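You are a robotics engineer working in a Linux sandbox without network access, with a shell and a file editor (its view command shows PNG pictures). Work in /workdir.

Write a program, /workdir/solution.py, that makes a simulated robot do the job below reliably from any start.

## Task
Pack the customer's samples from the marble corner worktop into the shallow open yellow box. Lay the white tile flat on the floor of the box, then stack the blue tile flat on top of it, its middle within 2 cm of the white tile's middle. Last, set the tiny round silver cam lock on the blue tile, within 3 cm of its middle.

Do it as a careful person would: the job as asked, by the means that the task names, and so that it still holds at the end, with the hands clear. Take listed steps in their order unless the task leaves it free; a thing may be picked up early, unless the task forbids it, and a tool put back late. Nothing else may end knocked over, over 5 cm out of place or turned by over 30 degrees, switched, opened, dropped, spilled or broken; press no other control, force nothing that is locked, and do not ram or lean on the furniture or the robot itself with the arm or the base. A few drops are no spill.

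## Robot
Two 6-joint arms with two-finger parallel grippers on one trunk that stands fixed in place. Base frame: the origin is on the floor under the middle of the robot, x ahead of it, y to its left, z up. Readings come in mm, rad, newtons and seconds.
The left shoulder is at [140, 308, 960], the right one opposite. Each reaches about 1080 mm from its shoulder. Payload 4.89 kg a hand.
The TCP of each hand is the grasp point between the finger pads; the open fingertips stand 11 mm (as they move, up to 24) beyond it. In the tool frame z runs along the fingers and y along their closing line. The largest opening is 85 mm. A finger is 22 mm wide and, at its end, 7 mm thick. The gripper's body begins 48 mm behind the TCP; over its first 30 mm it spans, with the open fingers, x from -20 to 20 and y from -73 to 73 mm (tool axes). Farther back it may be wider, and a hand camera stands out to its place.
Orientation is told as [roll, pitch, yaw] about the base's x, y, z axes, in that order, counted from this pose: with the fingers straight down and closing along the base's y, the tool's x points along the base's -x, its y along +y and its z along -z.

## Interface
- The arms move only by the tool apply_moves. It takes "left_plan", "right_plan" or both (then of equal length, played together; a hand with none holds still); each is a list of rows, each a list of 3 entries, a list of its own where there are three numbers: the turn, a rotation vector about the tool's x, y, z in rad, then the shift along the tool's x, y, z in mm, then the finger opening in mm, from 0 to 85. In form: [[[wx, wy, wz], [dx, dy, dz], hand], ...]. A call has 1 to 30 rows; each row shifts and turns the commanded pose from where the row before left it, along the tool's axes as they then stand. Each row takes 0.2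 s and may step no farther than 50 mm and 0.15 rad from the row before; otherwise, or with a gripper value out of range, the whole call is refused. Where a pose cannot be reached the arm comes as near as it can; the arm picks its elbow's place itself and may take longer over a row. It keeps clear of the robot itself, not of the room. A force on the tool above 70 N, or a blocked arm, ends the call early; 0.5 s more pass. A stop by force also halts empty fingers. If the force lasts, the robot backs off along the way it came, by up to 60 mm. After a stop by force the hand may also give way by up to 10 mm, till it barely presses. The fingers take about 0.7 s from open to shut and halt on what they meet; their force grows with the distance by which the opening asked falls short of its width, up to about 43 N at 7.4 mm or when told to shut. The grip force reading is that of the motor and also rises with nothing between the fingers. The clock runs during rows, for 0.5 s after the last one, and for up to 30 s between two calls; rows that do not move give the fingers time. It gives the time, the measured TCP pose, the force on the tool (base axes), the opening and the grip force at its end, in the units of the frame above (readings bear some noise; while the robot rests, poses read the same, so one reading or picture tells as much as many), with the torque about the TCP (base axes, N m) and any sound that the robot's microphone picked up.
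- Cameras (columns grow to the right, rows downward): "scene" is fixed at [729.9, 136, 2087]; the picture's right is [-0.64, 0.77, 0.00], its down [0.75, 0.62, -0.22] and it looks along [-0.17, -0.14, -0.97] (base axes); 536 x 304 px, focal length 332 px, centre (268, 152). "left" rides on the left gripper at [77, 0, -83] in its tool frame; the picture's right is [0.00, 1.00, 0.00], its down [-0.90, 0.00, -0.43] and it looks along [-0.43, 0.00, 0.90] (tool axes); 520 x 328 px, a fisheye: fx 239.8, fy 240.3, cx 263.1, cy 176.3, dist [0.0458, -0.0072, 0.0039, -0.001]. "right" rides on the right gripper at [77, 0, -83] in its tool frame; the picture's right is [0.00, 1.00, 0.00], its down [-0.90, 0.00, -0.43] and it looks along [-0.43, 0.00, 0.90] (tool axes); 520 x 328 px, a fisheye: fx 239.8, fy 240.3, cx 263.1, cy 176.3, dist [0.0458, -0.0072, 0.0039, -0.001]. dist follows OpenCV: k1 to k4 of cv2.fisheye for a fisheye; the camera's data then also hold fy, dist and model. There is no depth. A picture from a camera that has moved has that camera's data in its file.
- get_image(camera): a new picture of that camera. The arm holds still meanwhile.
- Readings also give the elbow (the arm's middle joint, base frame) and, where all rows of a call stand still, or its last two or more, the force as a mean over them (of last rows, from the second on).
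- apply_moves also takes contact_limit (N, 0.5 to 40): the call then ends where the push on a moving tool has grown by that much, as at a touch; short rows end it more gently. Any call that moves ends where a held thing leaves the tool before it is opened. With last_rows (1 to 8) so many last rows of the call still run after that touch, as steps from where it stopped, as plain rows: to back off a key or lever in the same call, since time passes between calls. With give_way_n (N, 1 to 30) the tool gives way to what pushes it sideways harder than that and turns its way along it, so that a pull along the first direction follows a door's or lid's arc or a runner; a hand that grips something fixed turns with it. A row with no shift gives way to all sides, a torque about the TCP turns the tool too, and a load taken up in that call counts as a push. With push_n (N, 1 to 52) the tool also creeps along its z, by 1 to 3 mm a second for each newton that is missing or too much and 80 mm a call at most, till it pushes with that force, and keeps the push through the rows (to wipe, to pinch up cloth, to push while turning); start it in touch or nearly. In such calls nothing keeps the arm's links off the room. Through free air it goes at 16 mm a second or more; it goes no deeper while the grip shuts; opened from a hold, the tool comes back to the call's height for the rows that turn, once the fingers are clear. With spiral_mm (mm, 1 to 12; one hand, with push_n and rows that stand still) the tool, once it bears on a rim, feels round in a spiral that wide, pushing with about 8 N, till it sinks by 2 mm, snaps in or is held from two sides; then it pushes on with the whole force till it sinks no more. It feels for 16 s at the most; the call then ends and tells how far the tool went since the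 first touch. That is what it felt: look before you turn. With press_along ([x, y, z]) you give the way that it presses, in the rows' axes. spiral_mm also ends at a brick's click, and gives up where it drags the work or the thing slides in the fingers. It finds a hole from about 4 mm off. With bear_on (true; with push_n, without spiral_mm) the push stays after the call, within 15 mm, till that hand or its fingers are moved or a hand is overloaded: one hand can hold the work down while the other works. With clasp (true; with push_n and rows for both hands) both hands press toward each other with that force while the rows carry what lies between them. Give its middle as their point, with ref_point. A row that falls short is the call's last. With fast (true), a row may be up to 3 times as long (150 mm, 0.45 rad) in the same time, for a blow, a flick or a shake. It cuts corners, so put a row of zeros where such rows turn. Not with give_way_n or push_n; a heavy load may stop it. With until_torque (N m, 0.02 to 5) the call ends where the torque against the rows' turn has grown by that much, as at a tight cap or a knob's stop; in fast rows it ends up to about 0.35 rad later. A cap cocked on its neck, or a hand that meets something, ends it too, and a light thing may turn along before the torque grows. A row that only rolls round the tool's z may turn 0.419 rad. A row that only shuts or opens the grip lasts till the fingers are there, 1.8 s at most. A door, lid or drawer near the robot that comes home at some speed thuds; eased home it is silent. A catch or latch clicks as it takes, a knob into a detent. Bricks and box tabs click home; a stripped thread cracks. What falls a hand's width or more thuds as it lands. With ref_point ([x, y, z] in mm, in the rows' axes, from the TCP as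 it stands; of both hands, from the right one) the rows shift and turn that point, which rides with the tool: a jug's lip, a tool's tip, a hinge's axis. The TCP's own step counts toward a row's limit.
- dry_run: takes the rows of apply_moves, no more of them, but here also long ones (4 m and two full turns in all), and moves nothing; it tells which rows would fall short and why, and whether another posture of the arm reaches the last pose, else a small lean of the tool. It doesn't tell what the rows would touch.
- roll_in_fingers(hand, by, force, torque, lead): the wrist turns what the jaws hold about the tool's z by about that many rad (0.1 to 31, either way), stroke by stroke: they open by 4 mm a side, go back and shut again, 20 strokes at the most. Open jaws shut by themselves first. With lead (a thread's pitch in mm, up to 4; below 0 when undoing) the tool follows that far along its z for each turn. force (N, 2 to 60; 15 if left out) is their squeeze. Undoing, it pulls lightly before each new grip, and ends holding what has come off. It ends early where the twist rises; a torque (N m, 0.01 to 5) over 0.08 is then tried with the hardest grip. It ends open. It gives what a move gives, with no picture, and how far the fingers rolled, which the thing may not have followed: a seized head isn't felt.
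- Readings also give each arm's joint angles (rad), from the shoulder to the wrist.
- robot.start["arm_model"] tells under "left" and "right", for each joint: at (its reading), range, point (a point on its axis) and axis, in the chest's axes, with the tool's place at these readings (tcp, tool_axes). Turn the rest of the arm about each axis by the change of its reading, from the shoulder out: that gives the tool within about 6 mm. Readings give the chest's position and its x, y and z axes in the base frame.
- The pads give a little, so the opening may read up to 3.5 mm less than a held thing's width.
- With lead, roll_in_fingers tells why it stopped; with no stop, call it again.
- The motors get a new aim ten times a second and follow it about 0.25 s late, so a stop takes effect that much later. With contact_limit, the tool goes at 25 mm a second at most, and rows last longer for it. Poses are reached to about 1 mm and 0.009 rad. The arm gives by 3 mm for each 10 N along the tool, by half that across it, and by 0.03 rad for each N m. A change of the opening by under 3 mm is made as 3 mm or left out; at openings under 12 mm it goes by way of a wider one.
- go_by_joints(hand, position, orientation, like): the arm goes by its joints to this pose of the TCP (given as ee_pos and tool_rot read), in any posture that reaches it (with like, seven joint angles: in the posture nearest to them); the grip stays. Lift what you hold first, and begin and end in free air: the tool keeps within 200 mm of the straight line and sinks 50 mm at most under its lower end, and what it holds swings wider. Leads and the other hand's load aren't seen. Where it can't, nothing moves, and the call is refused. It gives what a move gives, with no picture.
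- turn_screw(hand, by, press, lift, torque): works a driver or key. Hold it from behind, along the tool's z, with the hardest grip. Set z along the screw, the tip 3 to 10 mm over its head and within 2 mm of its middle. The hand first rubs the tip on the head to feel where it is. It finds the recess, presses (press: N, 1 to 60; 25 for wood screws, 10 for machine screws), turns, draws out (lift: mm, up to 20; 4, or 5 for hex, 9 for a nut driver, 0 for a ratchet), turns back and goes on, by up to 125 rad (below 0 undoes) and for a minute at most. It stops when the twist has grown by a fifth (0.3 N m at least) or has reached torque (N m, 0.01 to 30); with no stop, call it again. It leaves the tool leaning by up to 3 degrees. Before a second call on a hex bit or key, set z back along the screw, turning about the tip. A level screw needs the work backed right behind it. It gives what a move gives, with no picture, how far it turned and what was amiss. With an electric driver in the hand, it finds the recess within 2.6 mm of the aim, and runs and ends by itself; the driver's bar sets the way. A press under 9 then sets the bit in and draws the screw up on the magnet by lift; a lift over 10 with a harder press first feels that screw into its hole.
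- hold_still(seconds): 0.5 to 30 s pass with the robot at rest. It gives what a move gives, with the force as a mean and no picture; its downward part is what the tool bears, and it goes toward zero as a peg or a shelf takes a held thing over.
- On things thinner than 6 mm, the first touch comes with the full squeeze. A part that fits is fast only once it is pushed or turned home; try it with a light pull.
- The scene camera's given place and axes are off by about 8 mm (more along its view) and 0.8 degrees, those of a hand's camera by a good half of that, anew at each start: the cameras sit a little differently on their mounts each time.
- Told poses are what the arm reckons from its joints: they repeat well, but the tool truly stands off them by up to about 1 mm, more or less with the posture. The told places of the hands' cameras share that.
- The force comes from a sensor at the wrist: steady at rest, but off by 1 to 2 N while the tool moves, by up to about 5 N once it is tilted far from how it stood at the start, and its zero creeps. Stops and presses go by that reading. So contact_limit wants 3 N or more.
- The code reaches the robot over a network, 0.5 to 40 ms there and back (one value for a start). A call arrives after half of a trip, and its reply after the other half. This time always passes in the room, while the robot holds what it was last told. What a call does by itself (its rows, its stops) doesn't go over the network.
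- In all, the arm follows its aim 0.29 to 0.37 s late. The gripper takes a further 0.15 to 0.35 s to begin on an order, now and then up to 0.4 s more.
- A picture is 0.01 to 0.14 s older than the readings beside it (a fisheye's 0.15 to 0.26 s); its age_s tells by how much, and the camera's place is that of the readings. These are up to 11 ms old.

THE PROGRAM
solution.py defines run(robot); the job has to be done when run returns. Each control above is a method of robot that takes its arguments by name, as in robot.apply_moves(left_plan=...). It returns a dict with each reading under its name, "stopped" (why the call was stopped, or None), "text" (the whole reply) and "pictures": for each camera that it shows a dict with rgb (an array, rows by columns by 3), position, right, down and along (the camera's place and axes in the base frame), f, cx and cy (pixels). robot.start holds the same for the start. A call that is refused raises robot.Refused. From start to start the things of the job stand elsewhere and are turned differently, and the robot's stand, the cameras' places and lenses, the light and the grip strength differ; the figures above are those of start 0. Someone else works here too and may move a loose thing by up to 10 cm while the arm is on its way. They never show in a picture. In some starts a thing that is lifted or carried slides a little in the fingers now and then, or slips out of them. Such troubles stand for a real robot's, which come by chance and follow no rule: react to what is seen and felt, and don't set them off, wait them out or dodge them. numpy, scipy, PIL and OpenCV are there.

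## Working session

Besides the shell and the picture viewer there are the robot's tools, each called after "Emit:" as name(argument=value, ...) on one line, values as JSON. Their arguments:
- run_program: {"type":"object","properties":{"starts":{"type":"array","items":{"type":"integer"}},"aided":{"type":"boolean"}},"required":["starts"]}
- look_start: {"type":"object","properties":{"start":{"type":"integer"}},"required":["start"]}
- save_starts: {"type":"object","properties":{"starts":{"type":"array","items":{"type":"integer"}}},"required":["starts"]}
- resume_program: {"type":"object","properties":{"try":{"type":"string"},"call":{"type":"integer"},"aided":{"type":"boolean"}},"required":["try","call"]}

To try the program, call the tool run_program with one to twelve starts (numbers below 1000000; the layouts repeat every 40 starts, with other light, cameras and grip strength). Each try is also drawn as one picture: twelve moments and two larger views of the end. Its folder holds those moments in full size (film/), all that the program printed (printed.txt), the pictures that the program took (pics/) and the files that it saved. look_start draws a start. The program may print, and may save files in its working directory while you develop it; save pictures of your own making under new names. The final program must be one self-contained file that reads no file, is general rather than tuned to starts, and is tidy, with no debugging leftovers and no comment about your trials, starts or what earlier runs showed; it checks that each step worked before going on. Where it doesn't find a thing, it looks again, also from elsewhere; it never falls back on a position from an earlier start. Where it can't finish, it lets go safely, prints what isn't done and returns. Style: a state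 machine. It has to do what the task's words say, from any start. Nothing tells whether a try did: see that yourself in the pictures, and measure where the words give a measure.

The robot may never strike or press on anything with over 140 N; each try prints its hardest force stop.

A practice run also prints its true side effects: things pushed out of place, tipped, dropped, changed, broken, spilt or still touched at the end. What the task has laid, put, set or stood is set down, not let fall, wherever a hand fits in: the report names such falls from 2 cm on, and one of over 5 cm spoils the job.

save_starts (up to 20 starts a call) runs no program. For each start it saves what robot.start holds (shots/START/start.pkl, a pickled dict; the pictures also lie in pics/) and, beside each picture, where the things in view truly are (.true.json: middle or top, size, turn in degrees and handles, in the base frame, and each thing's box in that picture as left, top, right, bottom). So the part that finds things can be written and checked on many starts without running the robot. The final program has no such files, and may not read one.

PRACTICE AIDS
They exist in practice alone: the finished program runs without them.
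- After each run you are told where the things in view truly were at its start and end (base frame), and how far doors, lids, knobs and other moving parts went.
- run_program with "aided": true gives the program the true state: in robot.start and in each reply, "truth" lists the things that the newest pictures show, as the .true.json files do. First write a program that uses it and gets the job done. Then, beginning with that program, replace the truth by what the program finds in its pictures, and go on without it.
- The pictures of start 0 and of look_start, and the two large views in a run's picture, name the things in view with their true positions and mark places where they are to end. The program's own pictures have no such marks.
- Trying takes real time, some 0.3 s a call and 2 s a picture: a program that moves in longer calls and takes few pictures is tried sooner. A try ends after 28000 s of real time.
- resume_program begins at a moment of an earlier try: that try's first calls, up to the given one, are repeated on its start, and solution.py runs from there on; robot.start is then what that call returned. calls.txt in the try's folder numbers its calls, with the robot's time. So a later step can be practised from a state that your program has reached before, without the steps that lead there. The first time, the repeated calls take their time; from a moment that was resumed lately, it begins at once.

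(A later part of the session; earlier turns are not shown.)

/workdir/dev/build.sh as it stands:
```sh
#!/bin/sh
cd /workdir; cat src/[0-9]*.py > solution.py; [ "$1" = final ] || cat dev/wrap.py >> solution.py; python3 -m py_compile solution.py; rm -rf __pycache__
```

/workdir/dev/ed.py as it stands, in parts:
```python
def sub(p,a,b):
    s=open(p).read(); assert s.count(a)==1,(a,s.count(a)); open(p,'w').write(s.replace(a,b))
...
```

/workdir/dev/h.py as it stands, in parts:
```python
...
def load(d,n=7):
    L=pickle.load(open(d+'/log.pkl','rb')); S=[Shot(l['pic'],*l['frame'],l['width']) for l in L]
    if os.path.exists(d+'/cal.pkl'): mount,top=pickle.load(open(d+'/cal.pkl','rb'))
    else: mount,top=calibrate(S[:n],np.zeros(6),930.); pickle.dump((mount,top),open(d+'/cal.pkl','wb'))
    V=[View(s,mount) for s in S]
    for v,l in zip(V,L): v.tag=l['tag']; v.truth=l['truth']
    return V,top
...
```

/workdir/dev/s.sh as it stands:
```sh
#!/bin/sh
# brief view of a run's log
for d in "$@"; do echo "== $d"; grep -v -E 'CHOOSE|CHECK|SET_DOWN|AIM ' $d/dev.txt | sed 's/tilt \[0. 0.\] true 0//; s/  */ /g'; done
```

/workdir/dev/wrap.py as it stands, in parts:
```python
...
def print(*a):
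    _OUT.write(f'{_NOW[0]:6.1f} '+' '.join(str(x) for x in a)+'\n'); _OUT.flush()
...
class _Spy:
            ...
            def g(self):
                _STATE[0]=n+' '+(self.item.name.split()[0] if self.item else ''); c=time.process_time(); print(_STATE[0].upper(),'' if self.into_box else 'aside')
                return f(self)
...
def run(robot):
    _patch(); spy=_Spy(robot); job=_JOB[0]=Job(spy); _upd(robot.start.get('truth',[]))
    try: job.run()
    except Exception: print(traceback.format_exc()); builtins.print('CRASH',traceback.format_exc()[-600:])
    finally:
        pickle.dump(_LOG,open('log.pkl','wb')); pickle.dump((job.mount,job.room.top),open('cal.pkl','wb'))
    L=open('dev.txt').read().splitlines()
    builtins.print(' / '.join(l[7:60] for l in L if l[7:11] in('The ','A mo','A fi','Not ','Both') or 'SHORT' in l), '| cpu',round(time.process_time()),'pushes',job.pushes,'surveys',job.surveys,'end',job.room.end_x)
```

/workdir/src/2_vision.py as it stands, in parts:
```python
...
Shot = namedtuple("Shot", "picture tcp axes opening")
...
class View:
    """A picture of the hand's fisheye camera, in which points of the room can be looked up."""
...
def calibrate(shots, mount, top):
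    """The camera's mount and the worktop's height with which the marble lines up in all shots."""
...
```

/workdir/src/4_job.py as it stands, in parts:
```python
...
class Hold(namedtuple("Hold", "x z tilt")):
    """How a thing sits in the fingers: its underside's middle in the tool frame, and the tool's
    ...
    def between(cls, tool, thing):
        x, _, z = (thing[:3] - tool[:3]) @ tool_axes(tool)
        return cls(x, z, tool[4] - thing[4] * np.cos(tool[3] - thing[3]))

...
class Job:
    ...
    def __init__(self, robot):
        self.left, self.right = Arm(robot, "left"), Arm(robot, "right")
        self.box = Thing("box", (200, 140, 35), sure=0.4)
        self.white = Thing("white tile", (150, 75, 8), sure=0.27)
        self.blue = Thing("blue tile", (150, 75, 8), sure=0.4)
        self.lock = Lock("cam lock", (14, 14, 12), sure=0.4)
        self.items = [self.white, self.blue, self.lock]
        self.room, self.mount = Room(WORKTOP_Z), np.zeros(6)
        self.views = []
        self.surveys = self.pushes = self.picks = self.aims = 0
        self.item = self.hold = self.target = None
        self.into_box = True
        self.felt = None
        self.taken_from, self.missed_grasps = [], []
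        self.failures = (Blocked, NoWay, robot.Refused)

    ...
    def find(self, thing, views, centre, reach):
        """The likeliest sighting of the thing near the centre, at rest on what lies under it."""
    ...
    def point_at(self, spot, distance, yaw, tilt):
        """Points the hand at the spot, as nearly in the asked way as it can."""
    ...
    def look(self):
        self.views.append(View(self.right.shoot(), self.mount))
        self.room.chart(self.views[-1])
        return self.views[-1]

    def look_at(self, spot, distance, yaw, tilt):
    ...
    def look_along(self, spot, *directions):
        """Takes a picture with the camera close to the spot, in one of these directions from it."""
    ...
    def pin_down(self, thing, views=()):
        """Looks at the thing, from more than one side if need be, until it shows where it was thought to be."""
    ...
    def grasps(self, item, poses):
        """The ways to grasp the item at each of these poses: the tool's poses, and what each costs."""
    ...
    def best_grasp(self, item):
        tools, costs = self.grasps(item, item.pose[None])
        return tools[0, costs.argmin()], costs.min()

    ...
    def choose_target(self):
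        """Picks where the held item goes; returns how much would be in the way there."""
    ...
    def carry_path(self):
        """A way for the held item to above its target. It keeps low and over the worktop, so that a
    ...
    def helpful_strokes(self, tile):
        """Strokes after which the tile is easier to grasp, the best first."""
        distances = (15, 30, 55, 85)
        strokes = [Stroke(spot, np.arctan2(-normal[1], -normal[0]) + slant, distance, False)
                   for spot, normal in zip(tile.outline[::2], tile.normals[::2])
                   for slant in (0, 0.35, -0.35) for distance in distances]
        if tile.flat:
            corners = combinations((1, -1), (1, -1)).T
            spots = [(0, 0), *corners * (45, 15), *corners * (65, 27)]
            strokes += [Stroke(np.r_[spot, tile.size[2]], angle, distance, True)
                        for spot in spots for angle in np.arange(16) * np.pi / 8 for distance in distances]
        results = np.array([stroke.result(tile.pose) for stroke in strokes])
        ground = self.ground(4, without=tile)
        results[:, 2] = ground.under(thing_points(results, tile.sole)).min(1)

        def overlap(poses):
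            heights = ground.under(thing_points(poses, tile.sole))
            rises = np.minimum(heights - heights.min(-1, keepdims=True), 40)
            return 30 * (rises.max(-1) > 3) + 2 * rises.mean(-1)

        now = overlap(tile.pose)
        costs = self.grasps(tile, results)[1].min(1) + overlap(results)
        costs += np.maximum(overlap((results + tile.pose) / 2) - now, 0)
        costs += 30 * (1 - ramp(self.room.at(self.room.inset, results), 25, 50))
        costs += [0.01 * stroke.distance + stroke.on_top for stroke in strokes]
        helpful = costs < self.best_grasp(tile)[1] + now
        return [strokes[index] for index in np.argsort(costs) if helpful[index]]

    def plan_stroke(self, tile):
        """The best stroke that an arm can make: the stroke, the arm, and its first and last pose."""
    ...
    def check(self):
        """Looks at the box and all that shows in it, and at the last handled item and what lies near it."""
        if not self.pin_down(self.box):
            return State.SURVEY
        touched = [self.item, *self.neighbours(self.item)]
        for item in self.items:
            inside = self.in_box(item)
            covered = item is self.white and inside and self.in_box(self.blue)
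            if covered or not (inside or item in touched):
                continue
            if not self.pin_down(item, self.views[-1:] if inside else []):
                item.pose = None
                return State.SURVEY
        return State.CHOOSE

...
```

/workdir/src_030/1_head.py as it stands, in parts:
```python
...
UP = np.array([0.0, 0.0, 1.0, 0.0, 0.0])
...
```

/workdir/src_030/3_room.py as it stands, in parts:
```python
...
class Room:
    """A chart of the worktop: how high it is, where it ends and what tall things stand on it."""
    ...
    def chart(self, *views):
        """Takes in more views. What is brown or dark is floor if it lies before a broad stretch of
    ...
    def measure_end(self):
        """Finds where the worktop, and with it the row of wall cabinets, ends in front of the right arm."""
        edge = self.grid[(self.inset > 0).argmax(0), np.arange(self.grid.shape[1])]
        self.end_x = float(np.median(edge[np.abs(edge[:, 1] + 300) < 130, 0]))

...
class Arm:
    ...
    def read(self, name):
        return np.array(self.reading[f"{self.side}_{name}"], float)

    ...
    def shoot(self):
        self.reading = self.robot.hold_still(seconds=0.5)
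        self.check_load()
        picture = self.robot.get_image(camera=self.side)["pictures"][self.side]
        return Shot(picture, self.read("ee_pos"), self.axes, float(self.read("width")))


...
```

```bash
cd /workdir; nproc; free -m; cat /sys/fs/cgroup/memory.max /sys/fs/cgroup/memory.peak /sys/fs/cgroup/memory.events 2>/dev/null; cat /sys/fs/cgroup/memory/memory.limit_in_bytes /sys/fs/cgroup/memory/memory.oom_control /sys/fs/cgroup/memory/memory.max_usage_in_bytes 2>/dev/null; dmesg 2>/dev/null | tail -5; df -h /workdir /tmp; cat dev/h.py; cat dev/simpush.py; cat dev/simjob.py
```

```text
2
               total        used        free      shared  buff/cache   available
Mem:            3984         344        3482          13         379        3640
Swap:              0           0           0
9223372036854771712
oom_kill_disable 0
under_oom 0
oom_kill 0
4015931392
Filesystem      Size  Used Avail Use% Mounted on
/dev/vda        252G  4.8G   77G   6% /
/dev/vda        252G  4.8G   77G   6% /
import sys,glob,pickle,time
for f in sorted(glob.glob('/workdir/src/[0-9]*.py')): exec(compile(open(f).read(),f,'exec'))
np.set_printoptions(suppress=True,linewidth=220,precision=2)
KEY={'white':'white tile','blue':'blue tile','lock':'cam lock','box':'box'}
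TH={'white':Thing('white tile',(150,75,8),.3),'blue':Thing('blue tile',(150,75,8),.4),'box':Thing('box',(200,140,35),.4),'lock':Thing('cam lock',(14,14,12),.5)}
import os
def load(d,n=7):
    L=pickle.load(open(d+'/log.pkl','rb')); S=[Shot(l['pic'],*l['frame'],l['width']) for l in L]
    if os.path.exists(d+'/cal.pkl'): mount,top=pickle.load(open(d+'/cal.pkl','rb'))
    else: mount,top=calibrate(S[:n],np.zeros(6),930.); pickle.dump((mount,top),open(d+'/cal.pkl','wb'))
    V=[View(s,mount) for s in S]
    for v,l in zip(V,L): v.tag=l['tag']; v.truth=l['truth']
    return V,top
def tr(v,k):
    t=v.truth[k]; return np.array([*t['centre'][:2],t['centre'][2]-TH[k].size[2]/2,rad(t['yaw']+(0 if k=='box' else 90)),0,0])
def err(p,t): return np.round([*seen_from(t,p[:2]),np.degrees(wrap(p[3]-t[3],np.pi))],1)
def sheet(ims,n,path='dev/o.png'):
    ims=ims+[np.zeros_like(ims[0])]*(-len(ims)%n)
    cv2.imwrite(path,np.vstack([np.hstack(ims[i:i+n]) for i in range(0,len(ims),n)])[...,::-1])
def draw(v,th,p,im=None,col=(255,0,0)):
    im=v.shot.picture['rgb'].copy() if im is None else im
    for u in v.project(thing_points(p,th.outline+[0,0,th.size[2]])): cv2.circle(im,tuple(np.round(u).astype(int).tolist()),1,col,-1)
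    return im
def plan(room,V=(),size=(400,380)):
    im=np.zeros(room.grid.shape[:2]+(3,),np.uint8); seen,pale,brown,dark=np.moveaxis(room.seen,-1,0)
    im[pale]=(160,160,160); im[dark&~pale]=(50,50,80); im[brown&~room.bare]=(150,80,40); im[room.bare]=(220,220,220)
    im[room.leeway<10,0]=255; im[room.leeway<10,2]//=2; im[(room.inset>0)&(room.inset<5)]=(0,255,0)
    for v in V:
        p=((v.shot.tcp[:2]-room.LOW)/2).astype(int); q=((v.eye[:2]-room.LOW)/2).astype(int); cv2.line(im,p[::-1].tolist(),q[::-1].tolist(),(0,0,255),1); cv2.circle(im,p[::-1].tolist(),2,(0,0,255),-1)
    return cv2.resize(im[::-1,::-1],size,interpolation=cv2.INTER_AREA)
exec(open('dev/h.py').read())
rng=np.random.default_rng(int(sys.argv[1]))
class R: Refused=KeyError; start=pickle.load(open('shots/0/start.pkl','rb'))
for d,s,box in (('runs/015_start19',100,(708,-257,-153)),('runs/015_start3',0,(448,-218,119)),('runs/015_start4',50,(622,-274,74))):
    V,top=load(d); job=Job(R); job.room=Room(top); job.room.chart(*V[:9]); job.room.measure_end()
    job.box.pose=np.r_[box[:2],top,rad(box[2]),0,0]
    n=0
    while n<int(sys.argv[2]):
        w=np.r_[rng.uniform(920,1090),rng.uniform(0,90),top,rng.uniform(0,np.pi),0,0]; b=np.r_[rng.uniform(760,900)+s,rng.uniform(-200,-10),top,0,0,0]
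        if n==0 and s==100: w[[0,1,3]]=1034,38,rad(85); b[:2]=861,-15
        if n==1 and s==100: w[[0,1,3]]=1090,25,rad(89); b[:2]=861,-15
        job.white.pose=None; job.blue.pose=b
        if job.ground(5,without=job.blue).gap(thing_points(b,job.blue.sole))<-1 or job.ground(8).gap(thing_points(w,job.white.sole))<-1: continue
        n+=1; job.white.pose=w; out=[]; t0=time.time()
        for k in range(7):
            c=job.best_grasp(job.white)[1]; out.append(f'{c:.0f}')
            if c<=job.POSSIBLE_GRASP: break
            p=job.plan_stroke(job.white)
            if p is None: out.append('NONE at '+str((job.white.pose[[0,1,3]]*[1,1,57.3]).round())); break
            st=p[0]._replace(distance=p[0].distance*rng.uniform(.8,1.05)); job.white.pose=st.result(job.white.pose)+np.r_[rng.normal(0,3,2),0,rng.normal(0,.06),0,0]
            out.append(p[1].side[0]+('T' if st.on_top else 'e')+str(p[0].distance)+('!' if job.ground(0,without=job.white).gap(thing_points(job.white.pose,job.white.sole))<-1 else ''))
        print(s,(w[[0,1,3]]*[1,1,57.3]).round(),b[:2].round(),' '.join(out),f'{time.time()-t0:.0f}s')
"""offline kinematic run of the state machine with perfect perception: python3 dev/simjob.py first last"""
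exec(open('dev/h.py').read())
import multiprocessing as mp, copy, builtins, traceback
cv2.setNumThreads(1)
RUNS=sorted(d for d in glob.glob('runs/02[6-9]*')+glob.glob('runs/03[0-9]*') if os.path.exists(d+'/cal.pkl'))
def chart(d):
    f=d+'/room.pkl'
    if not os.path.exists(f):
        V,top=load(d); r=Room(top); r.chart(*V[:10]); r.measure_end(); T={}
        for v in V[:10]: T.update({k:tr(v,k) for k in v.truth})
        pickle.dump((r.top,r.end_x,r.leeway,r.inset,T),open(f,'wb'))
    top,end,lee,ins,T=pickle.load(open(f,'rb')); r=Room(top); r.end_x,r.leeway,r.inset=end,lee,ins
    return r,T
START=pickle.load(open('shots/0/start.pkl','rb'))
class Fake:
    Refused=KeyError
    def __init__(s): s.start=START; s.state={k:v for k,v in START.items() if k!='pictures'}; s.state['stopped']=None
def put(arm,p):
    arm.reading=dict(arm.reading); arm.reading[arm.side+'_ee_pos']=np.array(p[:3]); arm.reading[arm.side+'_tool_rot']=[0,p[4],p[3]]
def episode(seed,verbose=False):
    global print
    rng=np.random.default_rng(seed); d=RUNS[seed%len(RUNS)]; room,T=chart(d); log=[]
    print=lambda *a: log.append(' '.join(map(str,a)))
    job=Job(Fake()); job.room=room; th=dict(box=job.box,white=job.white,blue=job.blue,lock=job.lock)
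    for k in th: th[k].pose=T[k].copy(); th[k].pose[2]=room.top
    def free(t,p):
        s=thing_points(p,t.sole)
        return job.ground(3,without=t,open_box=False,clutter=0).gap(s)>-1 and room.at(room.leeway,s).min()>3 and room.at(room.inset,p)>(40 if t is job.box else 15) and p[1]>-600 and p[0]>room.end_x+25
    for k in rng.choice(['box','white','blue','lock'],rng.integers(1,3),replace=False):
        for _ in range(50):
            p=th[k].pose+np.r_[rng.uniform(20,100)*heading(rng.uniform(0,7)),0,rng.normal(0,.1),0,0]
            if free(th[k],p): th[k].pose=p; break
    desc=' '.join(f'{k}{(t.pose[[0,1,3]]*[1,1,57.3]).round()}' for k,t in th.items()); slips=[rng.integers(0,4)]; worst=[0,'']; state=['']
    def follow(arm,path,step=40.,turn=.12,**g):
        P=resample([arm.pose,*path],8,.05); gr=job.ground(0,without=job.item,clutter=0); gr=Ground(room,np.where(room.leeway<0,room.top+150,gr.layer))
        bad=arm.trouble(P,gr,arm.opening if not arm.load_width else arm.load_width)-(0 if not g and state[0]!='grasp' else 10)
        if bad.max()>worst[0] and state[0]!='prepare': worst[:]=bad.max(),f'{state[0]} {job.item and job.item.name} {arm.side} {(P[bad.argmax()]*[1,1,1,57.3,57.3]).round()} strain {arm.strain(P[bad.argmax()],gr):.0f}'
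        if state[0]=='carry' and slips[0] and len(P)>8 and rng.random()<.6:
            p=P[rng.integers(len(P))]; q=job.hold.thing_pose(p); s=thing_points(q*[1,1,1,1,0,0],job.item.sole)
            if np.ptp(job.ground(1,without=job.item,clutter=0).under(s))<1:
                slips[0]-=1; put(arm,p); arm.load_width=None; job.lock.upright=not(job.item.small and rng.random()<.5); raise Slipped
        put(arm,P[-1]); return False
    def feel(arm,p):
        up={'grasp':2.,'set_down':6.5,'push':7.}.get(state[0],5.)
        if state[0]=='grasp': w,o=job.item.size[1],job.opening_for(job.item); up=3.3
        follow(arm,[p+up*UP],contact=1); return True
    def grip(arm,o):
        arm.opening=float(o); w=job.item.size[1] if job.item is not None and arm is job.right and state[0]=='grasp' and o<job.item.size[1] else o
        arm.reading=dict(arm.reading); arm.reading[arm.side+'_width']=w; return w
    for arm in(job.left,job.right):
        arm.follow=follow.__get__(arm); arm.feel_down=feel.__get__(arm); arm.grip=grip.__get__(arm)
    def survey():
        for x,y,yaw,tilt in job.SURVEY[-2:]: job.point_at(np.r_[x,y,room.top],125,rad(yaw),rad(tilt))
        return State.CHOOSE
    def pin(t,views=()):
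        if not views: job.look_closely(t,0)
        if rng.random()<.3: job.look_closely(t,rad(70)*rng.choice([1,-1]))
        if t is job.lock: job.look_along(t.middle,UP[:3])
        return True
    go=job.let_go
    def let_go():
        turned=job.item.small and job.right.load_width and state[0]=='set_down' and job.hold.tilt in TURNING_TILTS
        go(); job.lock.upright|=bool(turned)
    job.survey=survey; job.pin_down=pin; job.look=lambda:job.views.append(1); job.aim=lambda:State.SET_DOWN; job.let_go=let_go
    for st in State:
        def mk(f,n):
            def g():
                state[0]=n; verbose and builtins.print(n,job.item and (job.item.name,job.item.pose[:4]),job.into_box,log[-1:]); return f()
            return g
        setattr(job,st.name.lower(),mk(getattr(job,st.name.lower()),st.name.lower()))
    try: job.run()
    except Exception: log.append(traceback.format_exc()[-500:])
    ok=log[-1].startswith('Both'); odd=sorted({l for l in log if 'slipped' not in l and not l.startswith('Both')})
    if not ok or odd or worst[0]>3 or job.picks>9 or job.pushes>4:
        builtins.print(seed,d[5:],'OK' if ok else 'FAIL',desc,'picks',job.picks,'pushes',job.pushes,odd,f'worst {worst[0]:.0f}',worst[1] if worst[0]>3 else '',flush=True)
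    return ok
if __name__=='__main__':
    if len(sys.argv)==2: episode(int(sys.argv[1]),True)
    else:
        for d in RUNS: chart(d)
        with mp.Pool(2) as p: r=p.map(episode,range(int(sys.argv[1]),int(sys.argv[2])),1)
        builtins.print(sum(r),'of',len(r))
```

```bash
cd /workdir; cat > dev/mem.py <<'EOF'
exec(open('dev/h.py').read())
import resource, tracemalloc
class R: Refused=KeyError; start=pickle.load(open('shots/0/start.pkl','rb'))
def rss(): return resource.getrusage(resource.RUSAGE_SELF).ru_maxrss//1024
tracemalloc.start()
def peak(n):
    c,p=tracemalloc.get_traced_memory(); print(f'{n}: now {c>>20} peak {p>>20} MB, maxrss {rss()} MB, cpu {time.process_time():.1f}'); tracemalloc.reset_peak()
L=pickle.load(open('runs/033_start19/log.pkl','rb')); S=[Shot(l['pic'],*l['frame'],l['width']) for l in L]; peak('load')
job=Job(R); job.mount,top=calibrate(S[:10],np.zeros(6),930.); peak('calibrate')
V=[View(s,job.mount) for s in S[:10]]; job.room=Room(top); job.room.chart(*V); job.room.measure_end(); peak('chart')
for th in (job.box,*job.items):
    th.pose,s=job.find(th,V,(740,-220),440); peak('find '+th.name)
p=job.plan_stroke(job.white); print(p[0]); peak('stroke')
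job.item=job.blue; g,c=job.best_grasp(job.blue); job.hold=Hold.between(g,job.blue.pose)
job.right.reading=dict(job.right.reading,right_ee_pos=g[:3],right_tool_rot=[0,g[4],g[3]])
job.into_box=False; job.choose_target(); peak('free target')
job.into_box=True; job.item=job.white; job.choose_target(); job.carry_path(); peak('carry')
job.right.follow=lambda *a,**k:False; job.look=lambda:None
job.look_along(job.lock.middle,UP[:3],UP[:3]); peak('look along')
job.point_at(job.lock.middle,100,0,0); peak('point')
EOF
python3 dev/mem.py
```

```text
load: now 18 peak 18 MB, maxrss 114 MB, cpu 0.9
calibrate: now 26 peak 117 MB, maxrss 225 MB, cpu 3.5
chart: now 85 peak 112 MB, maxrss 228 MB, cpu 4.2
find box: now 163 peak 187 MB, maxrss 313 MB, cpu 7.0
find white tile: now 163 peak 195 MB, maxrss 322 MB, cpu 9.8
find blue tile: now 163 peak 195 MB, maxrss 322 MB, cpu 12.9
find cam lock: now 163 peak 177 MB, maxrss 322 MB, cpu 14.5
Stroke(spot=array([-45., -15.,   8.]), angle=np.float64(2.356194490192345), distance=55, on_top=True)
stroke: now 163 peak 910 MB, maxrss 1047 MB, cpu 17.4
free target: now 163 peak 189 MB, maxrss 1047 MB, cpu 17.6
carry: now 163 peak 208 MB, maxrss 1047 MB, cpu 19.2
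look along: now 163 peak 196 MB, maxrss 1047 MB, cpu 19.5
point: now 163 peak 196 MB, maxrss 1047 MB, cpu 19.8
```

```bash
cd /workdir; cat dev/ed.py; grep -n "self.views" src/*.py; cp -r src src_033
cat > /tmp/e.py <<'EOF'
exec(open('dev/ed.py').read())
sub(J,"        self.views = []\n","        self.last_view = None\n")
sub(J,"""        self.views.append(View(self.right.shoot(), self.mount))
        self.room.chart(self.views[-1])
        return self.views[-1]
""","""        self.last_view = View(self.right.shoot(), self.mount)
        self.room.chart(self.last_view)
        return self.last_view
""")
sub(J,"self.pin_down(item, self.views[-1:] if inside else [])","self.pin_down(item, [self.last_view] if inside else [])")
sub(J,"""        costs = self.grasps(tile, results)[1].min(1) + overlap(results)
        costs += np.maximum(overlap((results + tile.pose) / 2) - now, 0)
""","""        costs = np.concatenate([self.grasps(tile, batch)[1].min(1) for batch in np.array_split(results, 20)])
        costs += overlap(results) + np.maximum(overlap((results + tile.pose) / 2) - now, 0)
""")
EOF
python3 /tmp/e.py; sed -i 's/job.look=lambda:job.views.append(1)/job.look=lambda:None/' dev/simjob.py; python3 dev/mem.py
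```

```text
def sub(p,a,b):
    s=open(p).read(); assert s.count(a)==1,(a,s.count(a)); open(p,'w').write(s.replace(a,b))
def between(p,a,b,new):
    s=open(p).read(); i=s.index(a); j=s.index(b,i); open(p,'w').write(s[:i]+new+s[j:])
H='src/1_head.py'; V='src/2_vision.py'; R='src/3_room.py'; J='src/4_job.py'; W='dev/wrap.py'
src/4_job.py:76:        self.views = []
src/4_job.py:230:        self.views.append(View(self.right.shoot(), self.mount))
src/4_job.py:231:        self.room.chart(self.views[-1])
src/4_job.py:232:        return self.views[-1]
src/4_job.py:660:            if not self.pin_down(item, self.views[-1:] if inside else []):
load: now 18 peak 18 MB, maxrss 114 MB, cpu 0.6
calibrate: now 26 peak 117 MB, maxrss 225 MB, cpu 2.5
chart: now 85 peak 112 MB, maxrss 228 MB, cpu 3.3
find box: now 163 peak 187 MB, maxrss 312 MB, cpu 6.0
find white tile: now 163 peak 195 MB, maxrss 321 MB, cpu 8.8
find blue tile: now 163 peak 195 MB, maxrss 321 MB, cpu 12.0
find cam lock: now 163 peak 177 MB, maxrss 321 MB, cpu 13.5
Stroke(spot=array([-45., -15.,   8.]), angle=np.float64(2.356194490192345), distance=55, on_top=True)
stroke: now 163 peak 213 MB, maxrss 345 MB, cpu 16.2
free target: now 163 peak 189 MB, maxrss 345 MB, cpu 16.4
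carry: now 163 peak 208 MB, maxrss 348 MB, cpu 18.6
look along: now 163 peak 196 MB, maxrss 348 MB, cpu 19.0
point: now 163 peak 196 MB, maxrss 348 MB, cpu 19.3
```

```bash
cd /workdir; sed -i "s/'| cpu',round(time.process_time()),/'| cpu',round(time.process_time()),'MB',__import__('resource').getrusage(0).ru_maxrss>>10,/" dev/wrap.py; dev/build.sh; grep -B6 -A4 SHORT runs/033_start17/dev.txt; dev/s.sh runs/033_start97 | cut -c1-150
```

```text
  39.0 CHOOSE  
  39.0 LOCATE WHITE 
  54.0    find white tile v10 n1 0.67 [908.8  65.7 930.7] err [ 0.4 -1.3  0.7] 0.5 tilt [0. 0.] true 0
  54.0 GRASP WHITE 
  58.6    feel True F 0.9 2.7 above end; pose [901.6  69.1 945. ] [156.3  34.8]
  60.8 CARRY WHITE 
  72.1    SHORT right [ 642.  -405.9  997.6    2.     0.6] [ 2.  -2.1 -2.7  0.  -0. ]
  72.1 AIM WHITE 
  73.2    held [-4.  20.2 35.1] err [0.5 0.2 5. ] 0.1 tilt [-0.1  0. ] true 5 | box  SET_DOWN 0.73
  73.2 SET_DOWN WHITE 
  76.6    feel True F 0.0 10.4 above end; pose [ 642.6 -405.5  957. ] [114.5  35.2]
== runs/033_start97
 0.0 PREPARE 
 4.8 SURVEY 
 39.3 find box v9 n10 0.92 [ 643.9 -411.8 931.9] err [0.6 0.9 2.4] -0.2 
 39.3 find white tile v9 n10 0.36 [906.2 67.1 931.9] err [-2.6 -1. 1.9] 0.1 
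 39.3 find blue tile v9 n10 0.46 [ 950.2 -180.9 931.9] err [-2.8 2.1 1.9] 1.0 
 39.3 find cam lock v9 n10 0.71 [ 804.9 -157.8 931.9] err [ 0.1 -2.1 1.9] 0.0 
 39.3 LOCATE WHITE 
 55.5 find white tile v10 n1 0.65 [906.6 67.3 931.9] err [-2.4 -0.7 1.9] 0.5 
 55.5 GRASP WHITE 
 61.0 feel True F 0.7 5.3 above end; pose [899.1 71.3 948.7] [156.6 35.2]
 63.1 The fingers didn't get hold of the white tile.
 77.5 truth white [909.0, 67.0, 934.0] -> [986.0, 53.0, 934.0] -111.0 tilt 0
 77.5 find box v11 n1 0.63 [ 644.1 -413.3 931.9] err [-0.8 1.4 2.4] 0.3 
 90.8 find white tile v12 n1 0.57 [982. 53.7 931.9] err [-4. -0.7 1.9] -0.6 
 94.7 find white tile v13 n2 0.56 [981.6 53.7 931.9] err [-4.4 -0.9 1.9] -0.6 
 102.9 find blue tile v14 n1 0.72 [ 948.7 -182.5 931.9] err [-4.3 0.5 1.9] 0.1 
 102.9 LOCATE WHITE 
 111.2 find white tile v15 n1 0.53 [983.6 52.8 931.9] err [-2.2 -1. 1.9] -0.4 
 111.2 PUSH WHITE 
 111.2 push left [ 60.1 -37.5] -131.0 (85, False) tilt 20.0 cost now 23.7 expect [952.5 19. 190.6]
 129.3 feel True F 1.3 2.6 above end; pose [957.3 125.8 953.5] [135.5 20. ]
 144.8 truth white [986.0, 53.0, 934.0] -> [974.0, 8.0, 934.0] -81.0 tilt 0
 144.8 find box v16 n1 0.63 [ 643.8 -412.4 931.9] err [0.2 1.3 2.4] -0.2 
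 149.5 find white tile v17 n1 0.41 [969.8 8.5 931.9] err [-4.1 1.2 1.9] 0.6 
 152.8 find white tile v18 n2 0.43 [970. 8.6 931.9] err [-3.9 1.2 1.9] 0.4 
 156.1 find blue tile v19 n1 0.72 [ 949.2 -182.1 931.9] err [-3.8 0.9 1.9] 0.2 
 156.1 LOCATE WHITE 
 159.4 find white tile v20 n1 0.41 [970.6 8.5 931.9] err [-3.3 1. 1.9] 0.2 
 159.4 GRASP WHITE 
 164.3 feel True F -0.2 1.2 above end; pose [950.1 5.5 943.9] [ 9.1 -24.9]
 166.7 CARRY WHITE 
 183.6 feel True F 0.7 5.6 above end; pose [ 635.1 -393. 952.9] [-65.4 -26.1]
 190.8 truth white [644.0, -415.0, 986.0] -> [645.0, -416.0, 938.0] -156.0 tilt 0
 190.8 find box v22 n1 0.63 [ 644.8 -413.4 931.9] err [-1.2 0.7 2.4] 0.3 
 190.8 find white tile v22 n1 0.59 [ 643.5 -415.7 935.9] err [-0.9 -1.2 1.9] 0.4 
 190.8 LOCATE BLUE 
 198.0 find blue tile v23 n1 0.72 [ 949.3 -182.4 931.9] err [-3.7 0.6 1.9] 0.1 
 198.0 GRASP BLUE 
 202.7 feel False F 2.2 1.5 above end; pose [ 946.9 -181.4 942.3] [ 0.4 -10.2]
 204.8 CARRY BLUE 
 207.8 STOP row 2 (right hand): the held thing left the tool; t [947.3, -183.4, 961.3] [ 0.3 -9.9 -0.1] w 60.5 was 74.8 F [0.5, 0.6, -0.4]
 207.8 The blue tile slipped out of the fingers.
 207.8 RECOVER BLUE 
 212.2 find box v24 n1 0.63 [ 643.9 -412.1 931.9] err [0.4 1.1 2.4] -0.3 
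 212.2 find white tile v24 n1 0.60 [ 643.4 -414.9 935.9] err [-1.7 -1. 1.9] -0.1 
 216.7 find blue tile v25 n1 0.72 [ 949.3 -183.3 931.9] err [-3.7 0.7 1.9] -0.3 
 219.8 find cam lock v26 n1 0.83 [ 804.8 -157.3 931.9] err [-0.4 -2.3 1.9] 0.0 
 223.6 inspect v27 True 0.70 0.41 up True 180.0 err [-1.2 -2.4 1.9] 0.0 
 223.6 LOCATE BLUE 
 227.2 find blue tile v28 n1 0.72 [ 948.9 -183.2 931.9] err [-4.1 0.8 1.9] -0.3 
 227.2 GRASP BLUE 
 231.9 feel False F 3.2 1.6 above end; pose [ 946.3 -182.8 942.4] [-0.2 -9.8]
 234.3 CARRY BLUE 
 250.1 feel True F -1.0 7.5 above end; pose [ 641.7 -412.1 959.7] [-65.1 -10.1]
 256.9 truth blue [646.0, -420.0, 983.0] -> [644.0, -420.0, 946.0] -155.0 tilt 0
 256.9 find box v30 n1 0.65 [ 644.9 -412.7 931.9] err [-0.6 0.4 2.4] -0.9 
 256.9 find blue tile v30 n1 0.81 [ 643.5 -419.1 943.9] err [-1. -0. 1.9] -0.1 
 256.9 LOCATE CAM 
 262.3 find cam lock v31 n1 0.81 [ 805.8 -157.4 931.9] err [-0.4 -1.3 1.9] 0.0 
 265.7 inspect v32 True 0.93 0.41 up True 180.0 err [-0.3 -2.1 1.9] 0.0 
 265.7 GRASP CAM 
 270.9 feel True F 0.6 2.0 above end; pose [ 805. -158.3 952.9] [0.1 0.2]
 273.0 CARRY CAM 
 283.6 feel True F 1.4 5.7 above end; pose [ 643.6 -419.1 974.8] [-5. -0.2]
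 290.0 truth lock [645.0, -420.0, 979.0] -> [645.0, -420.0, 956.0] 167.0 tilt 0
 290.0 find box v34 n1 0.63 [ 643.5 -412.2 931.9] err [0.5 1.4 2.4] -0.2 
 290.0 find blue tile v34 n1 0.78 [ 643.5 -419.6 943.9] err [-1. -1.2 1.9] -0.1 
 290.0 find cam lock v34 n1 0.87 [ 643.8 -420.4 951.9] err [ 0.6 -1.1 1.9] 0.0 
 293.8 inspect v35 True 0.97 0.44 up True 180.0 err [-0.9 -1.4 1.9] 0.0 
 293.8 FINISH CAM 
 296.3 Both tiles and the cam lock are packed.
```

Emit:
run_program(starts=[139,59,99,122,123,124,125,126,127,128,129,130], aided=true)

```text
start 139: the program ran to its end; ended at 534 s after 268 calls; force stops 0; side effects: none; picture: runs/034_start139/film.png
truly, at the start (base frame, mm): wall tile middle [1034.0, 38.0, 934.0], turned 175.0 degrees; kit tray top [708.0, -257.0, 934.0], turned -153.0 degrees; wall tile middle [861.0, -15.0, 934.0], turned -90.0 degrees; cam lock middle [768.0, -422.0, 936.0], turned 84.0 degrees; kit tray middle [708.0, -257.0, 947.0], turned -153.0 degrees; left base top drawer middle [598.0, -343.0, 787.0], slid to 0.0 (shut 0.0, open 380.0)
truly, at the end (base frame, mm): wall tile middle [707.0, -258.0, 938.0], turned 117.0 degrees; kit tray top [708.0, -257.0, 934.0], turned -153.0 degrees; wall tile middle [708.0, -256.0, 946.0], turned -63.0 degrees; cam lock middle [707.0, -256.0, 956.0], turned 88.0 degrees; kit tray middle [708.0, -257.0, 947.0], turned -153.0 degrees; left base top drawer middle [598.0, -343.0, 787.0], slid to 0.0 (shut 0.0, open 380.0); faucet carton middle [1075.0, -390.0, 1005.0], turned 171.0 degrees
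truly, parts that move: left base top drawer slides from 0 (shut) to 380 (open) mm: 0 at the start, 0 to 0 on the way, 0 at the end
   SHORT left [987.1  84.3 968.7   2.6   0.9] [-0.7 - /    SHORT right [946.9  -5.3 968.7   3.1   0.8] [-1.8  /    SHORT left [1040.7  -14.6  968.3    2.6    1. ] [- / The blue tile slipped out of the fingers. / Both tiles and the cam lock are packed. | cpu 56 MB 312 pushes 8 surveys 1 end 460.0

start 59: the program ran to its end; ended at 264 s after 154 calls; force stops 0; side effects: none; picture: runs/034_start59/film.png
truly, at the start (base frame, mm): wall tile middle [1034.0, 38.0, 934.0], turned 175.0 degrees; kit tray top [708.0, -257.0, 934.0], turned -153.0 degrees; wall tile middle [861.0, -15.0, 934.0], turned -90.0 degrees; cam lock middle [768.0, -422.0, 936.0], turned 84.0 degrees; kit tray middle [708.0, -257.0, 947.0], turned -153.0 degrees; left base top drawer middle [598.0, -343.0, 787.0], slid to 0.0 (shut 0.0, open 380.0)
truly, at the end (base frame, mm): wall tile middle [711.0, -257.0, 938.0], turned 116.0 degrees; kit tray top [708.0, -257.0, 934.0], turned -153.0 degrees; wall tile middle [711.0, -257.0, 946.0], turned -64.0 degrees; cam lock middle [712.0, -258.0, 956.0], turned 89.0 degrees; kit tray middle [708.0, -257.0, 947.0], turned -153.0 degrees; left base top drawer middle [598.0, -343.0, 787.0], slid to 0.0 (shut 0.0, open 380.0); faucet carton middle [1075.0, -390.0, 1005.0], turned 171.0 degrees; hinge plate middle [795.0, -448.0, 1412.0], turned -176.0 degrees; hinge plate middle [797.0, -515.0, 1412.0], turned -180.0 degrees
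truly, parts that move: left base top drawer slides from 0 (shut) to 380 (open) mm: 0 at the start, 0 to 0 on the way, 0 at the end
   SHORT right [994.5 -49.4 976.   -2.5   0.8] [-0.4  /    SHORT right [ 410. -420. 1045.   -0.    0.] [-2.9  / Both tiles and the cam lock are packed. | cpu 37 MB 312 pushes 3 surveys 1 end 464.0

start 99: the program ran to its end; ended at 108 s after 58 calls; force stops 0; side effects: none; picture: runs/034_start99/film.png
truly, at the start (base frame, mm): wall tile middle [1034.0, 38.0, 934.0], turned 175.0 degrees; kit tray top [708.0, -257.0, 934.0], turned -153.0 degrees; wall tile middle [861.0, -15.0, 934.0], turned -90.0 degrees; cam lock middle [768.0, -422.0, 936.0], turned 84.0 degrees; kit tray middle [708.0, -257.0, 947.0], turned -153.0 degrees; left base top drawer middle [598.0, -343.0, 787.0], slid to 0.0 (shut 0.0, open 380.0)
truly, at the end (base frame, mm): wall tile middle [1125.0, 16.0, 934.0], turned 173.0 degrees; kit tray top [708.0, -257.0, 934.0], turned -153.0 degrees; wall tile middle [861.0, -15.0, 934.0], turned -90.0 degrees; cam lock middle [768.0, -422.0, 936.0], turned 84.0 degrees; kit tray middle [708.0, -257.0, 947.0], turned -153.0 degrees; left base top drawer middle [598.0, -343.0, 787.0], slid to 0.0 (shut 0.0, open 380.0); faucet carton middle [1075.0, -390.0, 1005.0], turned 171.0 degrees
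truly, parts that move: left base top drawer slides from 0 (shut) to 380 (open) mm: 0 at the start, 0 to 0 on the way, 0 at the end
Not packed as asked: white tile, blue tile, cam lock. | cpu 24 MB 313 pushes 2 surveys 1 end 460.0

start 122: the program ran to its end; ended at 168 s after 100 calls; force stops 0; side effects: none; picture: runs/034_start122/film.png
truly, at the start (base frame, mm): wall tile middle [930.0, 65.0, 934.0], turned 130.0 degrees; kit tray top [665.0, -436.0, 934.0], turned 137.0 degrees; wall tile middle [1001.0, -116.0, 934.0], turned -90.0 degrees; cam lock middle [865.0, -260.0, 936.0], turned 135.0 degrees; kit tray middle [665.0, -436.0, 947.0], turned 137.0 degrees
truly, at the end (base frame, mm): wall tile middle [666.0, -439.0, 938.0], turned 47.0 degrees; kit tray top [665.0, -436.0, 934.0], turned 137.0 degrees; wall tile middle [666.0, -440.0, 946.0], turned -133.0 degrees; cam lock middle [665.0, -440.0, 956.0], turned 122.0 degrees; kit tray middle [665.0, -436.0, 947.0], turned 137.0 degrees; left base top drawer middle [648.0, -343.0, 787.0], slid to 0.0 (shut 0.0, open 380.0)
truly, parts that move: left base top drawer slides from 0 (shut) to 380 (open) mm: 0 at the start, 0 to 0 on the way, 0 at the end
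Both tiles and the cam lock are packed. | cpu 26 MB 306 pushes 0 surveys 1 end 510.0

start 123: the program ran to its end; ended at 164 s after 98 calls; force stops 0; side effects: none; picture: runs/034_start123/film.png
truly, at the start (base frame, mm): wall tile middle [925.0, 47.0, 934.0], turned 63.0 degrees; kit tray top [448.0, -218.0, 934.0], turned 119.0 degrees; wall tile middle [750.0, -74.0, 934.0], turned -90.0 degrees; cam lock middle [639.0, -465.0, 936.0], turned 17.0 degrees; kit tray middle [448.0, -218.0, 947.0], turned 119.0 degrees
truly, at the end (base frame, mm): wall tile middle [450.0, -219.0, 938.0], turned 29.0 degrees; kit tray top [448.0, -218.0, 934.0], turned 119.0 degrees; wall tile middle [451.0, -218.0, 946.0], turned -151.0 degrees; cam lock middle [450.0, -218.0, 956.0], turned 14.0 degrees; kit tray middle [448.0, -218.0, 947.0], turned 119.0 degrees; left base top drawer middle [498.0, -343.0, 787.0], slid to 0.0 (shut 0.0, open 380.0)
truly, parts that move: left base top drawer slides from 0 (shut) to 380 (open) mm: 0 at the start, 0 to 0 on the way, 0 at the end
Both tiles and the cam lock are packed. | cpu 26 MB 310 pushes 0 surveys 1 end 364.0

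start 124: the program ran to its end; ended at 164 s after 97 calls; force stops 0; side effects: none; picture: runs/034_start124/film.png
truly, at the start (base frame, mm): wall tile middle [858.0, 22.0, 934.0], turned -165.0 degrees; kit tray top [622.0, -274.0, 934.0], turned 74.0 degrees; wall tile middle [834.0, -156.0, 934.0], turned -90.0 degrees; cam lock middle [753.0, -263.0, 936.0], turned 131.0 degrees; kit tray middle [622.0, -274.0, 947.0], turned 74.0 degrees; left base top drawer middle [548.0, -343.0, 787.0], slid to 0.0 (shut 0.0, open 380.0)
truly, at the end (base frame, mm): wall tile middle [621.0, -275.0, 938.0], turned 164.0 degrees; kit tray top [622.0, -274.0, 934.0], turned 74.0 degrees; wall tile middle [621.0, -273.0, 946.0], turned -16.0 degrees; cam lock middle [621.0, -272.0, 956.0], turned 147.0 degrees; kit tray middle [622.0, -274.0, 947.0], turned 74.0 degrees; left base top drawer middle [548.0, -343.0, 787.0], slid to 0.0 (shut 0.0, open 380.0)
truly, parts that move: left base top drawer slides from 0 (shut) to 380 (open) mm: 0 at the start, 0 to 0 on the way, 0 at the end
Both tiles and the cam lock are packed. | cpu 27 MB 307 pushes 0 surveys 1 end 410.0

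start 125: the program ran to its end; ended at 199 s after 114 calls; force stops 0; side effects: none; picture: runs/034_start125/film.png
truly, at the start (base frame, mm): wall tile middle [1025.0, 45.0, 934.0], turned 62.0 degrees; kit tray top [529.0, -309.0, 934.0], turned 57.0 degrees; wall tile middle [750.0, -206.0, 934.0], turned -90.0 degrees; cam lock middle [683.0, -459.0, 936.0], turned -153.0 degrees; kit tray middle [529.0, -309.0, 947.0], turned 57.0 degrees
truly, at the end (base frame, mm): wall tile middle [528.0, -310.0, 938.0], turned -33.0 degrees; kit tray top [529.0, -309.0, 934.0], turned 57.0 degrees; wall tile middle [527.0, -309.0, 946.0], turned -33.0 degrees; cam lock middle [526.0, -309.0, 956.0], turned -159.0 degrees; kit tray middle [529.0, -309.0, 947.0], turned 57.0 degrees; left base top drawer middle [498.0, -343.0, 787.0], slid to 0.0 (shut 0.0, open 380.0); faucet carton middle [993.0, -390.0, 1005.0], turned 171.0 degrees
truly, parts that move: left base top drawer slides from 0 (shut) to 380 (open) mm: 0 at the start, 0 to 0 on the way, 0 at the end; left base middle drawer slides from 0 (shut) to 380 (open) mm: 0 at the start, 0 to 0 on the way, 0 at the end
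Both tiles and the cam lock are packed. | cpu 29 MB 312 pushes 1 surveys 1 end 360.0

start 126: the program ran to its end; ended at 198 s after 124 calls; force stops 0; side effects: none; picture: runs/034_start126/film.png
truly, at the start (base frame, mm): wall tile middle [987.0, 49.0, 934.0], turned 75.0 degrees; kit tray top [733.0, -423.0, 934.0], turned 73.0 degrees; wall tile middle [764.0, -230.0, 934.0], turned -90.0 degrees; cam lock middle [586.0, -345.0, 936.0], turned 157.0 degrees; left base top drawer middle [598.0, -343.0, 787.0], slid to 0.0 (shut 0.0, open 380.0); kit tray middle [733.0, -423.0, 947.0], turned 73.0 degrees
truly, at the end (base frame, mm): wall tile middle [734.0, -423.0, 938.0], turned 163.0 degrees; kit tray top [733.0, -423.0, 934.0], turned 73.0 degrees; wall tile middle [734.0, -423.0, 946.0], turned -17.0 degrees; cam lock middle [734.0, -423.0, 956.0], turned 177.0 degrees; kit tray middle [733.0, -423.0, 947.0], turned 73.0 degrees; left base top drawer middle [598.0, -343.0, 787.0], slid to 0.0 (shut 0.0, open 380.0); faucet carton middle [1087.0, -390.0, 1005.0], turned 171.0 degrees; hinge plate middle [795.0, -448.0, 1412.0], turned -176.0 degrees; electrical box middle [871.0, -478.0, 1438.0], turned 177.0 degrees
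truly, parts that move: left base top drawer slides from 0 (shut) to 380 (open) mm: 0 at the start, 0 to 0 on the way, 0 at the end
   SHORT left [ 430.  510. 1035.   -0.    0.] [-2.5 - / Both tiles and the cam lock are packed. | cpu 29 MB 313 pushes 1 surveys 1 end 462.0

start 127: the program ran to its end; ended at 164 s after 97 calls; force stops 0; side effects: none; picture: runs/034_start127/film.png
truly, at the start (base frame, mm): wall tile middle [752.0, 53.0, 934.0], turned 67.0 degrees; kit tray top [477.0, -210.0, 934.0], turned 132.0 degrees; wall tile middle [755.0, -292.0, 934.0], turned -90.0 degrees; cam lock middle [677.0, -431.0, 936.0], turned 37.0 degrees; kit tray middle [477.0, -210.0, 947.0], turned 132.0 degrees
truly, at the end (base frame, mm): wall tile middle [479.0, -210.0, 938.0], turned 41.0 degrees; kit tray top [477.0, -210.0, 934.0], turned 132.0 degrees; wall tile middle [478.0, -209.0, 946.0], turned -139.0 degrees; cam lock middle [478.0, -207.0, 956.0], turned 52.0 degrees; kit tray middle [477.0, -210.0, 947.0], turned 132.0 degrees; left base top drawer middle [498.0, -343.0, 787.0], slid to 0.0 (shut 0.0, open 380.0)
truly, parts that move: left base top drawer slides from 0 (shut) to 380 (open) mm: 0 at the start, 0 to 0 on the way, 0 at the end; right sink cupboard door turns from 0 (shut) to 100 (open) degrees: 0 at the start, 0 to 0 on the way, 0 at the end
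Both tiles and the cam lock are packed. | cpu 28 MB 310 pushes 0 surveys 1 end 362.0

start 128: the program ran to its end; ended at 159 s after 97 calls; force stops 0; side effects: none; picture: runs/034_start128/film.png
truly, at the start (base frame, mm): wall tile middle [947.0, 44.0, 934.0], turned -105.0 degrees; kit tray top [698.0, -280.0, 934.0], turned 147.0 degrees; wall tile middle [849.0, -77.0, 934.0], turned -90.0 degrees; cam lock middle [667.0, -456.0, 936.0], turned -10.0 degrees; kit tray middle [698.0, -280.0, 947.0], turned 147.0 degrees
truly, at the end (base frame, mm): wall tile middle [700.0, -280.0, 938.0], turned -123.0 degrees; kit tray top [698.0, -280.0, 934.0], turned 147.0 degrees; wall tile middle [700.0, -279.0, 946.0], turned -123.0 degrees; cam lock middle [698.0, -281.0, 956.0], turned 17.0 degrees; kit tray middle [698.0, -280.0, 947.0], turned 147.0 degrees; left base top drawer middle [548.0, -343.0, 787.0], slid to 0.0 (shut 0.0, open 380.0); faucet carton middle [1081.0, -390.0, 1005.0], turned 171.0 degrees; hinge plate middle [745.0, -448.0, 1412.0], turned -176.0 degrees
truly, parts that move: left base top drawer slides from 0 (shut) to 380 (open) mm: 0 at the start, 0 to 0 on the way, 0 at the end
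Both tiles and the cam lock are packed. | cpu 26 MB 308 pushes 0 surveys 1 end 372.0

start 129: the program ran to its end; ended at 222 s after 141 calls; force stops 0; side effects: none; picture: runs/034_start129/film.png
truly, at the start (base frame, mm): wall tile middle [839.0, 84.0, 934.0], turned -20.0 degrees; kit tray top [742.0, -361.0, 934.0], turned -27.0 degrees; wall tile middle [839.0, -159.0, 934.0], turned -90.0 degrees; cam lock middle [772.0, -219.0, 936.0], turned -38.0 degrees; kit tray middle [742.0, -361.0, 947.0], turned -27.0 degrees; left base top drawer middle [598.0, -343.0, 787.0], slid to 0.0 (shut 0.0, open 380.0)
truly, at the end (base frame, mm): wall tile middle [743.0, -360.0, 938.0], turned 64.0 degrees; kit tray top [742.0, -361.0, 934.0], turned -27.0 degrees; wall tile middle [744.0, -358.0, 946.0], turned -117.0 degrees; cam lock middle [744.0, -357.0, 956.0], turned -42.0 degrees; kit tray middle [742.0, -361.0, 947.0], turned -27.0 degrees; faucet carton middle [1042.0, -350.0, 1005.0], turned 171.0 degrees; left base top drawer middle [598.0, -343.0, 787.0], slid to 0.0 (shut 0.0, open 380.0); hinge plate middle [795.0, -448.0, 1412.0], turned -176.0 degrees
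truly, parts that move: left base top drawer slides from 0 (shut) to 380 (open) mm: 0 at the start, 0 to 0 on the way, 0 at the end
A finger came down on the white tile or on something  / The blue tile slipped out of the fingers. / Both tiles and the cam lock are packed. | cpu 33 MB 314 pushes 0 surveys 1 end 464.0

start 130: the program ran to its end; ended at 232 s after 148 calls; force stops 0; side effects: none; picture: runs/034_start130/film.png
truly, at the start (base frame, mm): wall tile middle [894.0, 66.0, 934.0], turned -75.0 degrees; kit tray top [624.0, -338.0, 934.0], turned -52.0 degrees; wall tile middle [904.0, -158.0, 934.0], turned -90.0 degrees; cam lock middle [819.0, -418.0, 936.0], turned 107.0 degrees; kit tray middle [624.0, -338.0, 947.0], turned -52.0 degrees
truly, at the end (base frame, mm): wall tile middle [625.0, -340.0, 938.0], turned -142.0 degrees; kit tray top [624.0, -338.0, 934.0], turned -52.0 degrees; wall tile middle [625.0, -340.0, 946.0], turned -142.0 degrees; cam lock middle [624.0, -340.0, 956.0], turned 95.0 degrees; kit tray middle [624.0, -338.0, 947.0], turned -52.0 degrees; left base top drawer middle [598.0, -343.0, 787.0], slid to 0.0 (shut 0.0, open 380.0); hinge plate middle [795.0, -448.0, 1412.0], turned -176.0 degrees
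truly, parts that move: left base top drawer slides from 0 (shut) to 380 (open) mm: 0 at the start, 0 to 0 on the way, 0 at the end; left base middle drawer slides from 0 (shut) to 380 (open) mm: 0 at the start, 0 to 0 on the way, 0 at the end
The fingers didn't get hold of the white tile. / The blue tile slipped out of the fingers. / Both tiles and the cam lock are packed. | cpu 33 MB 311 pushes 0 surveys 1 end 460.0
```

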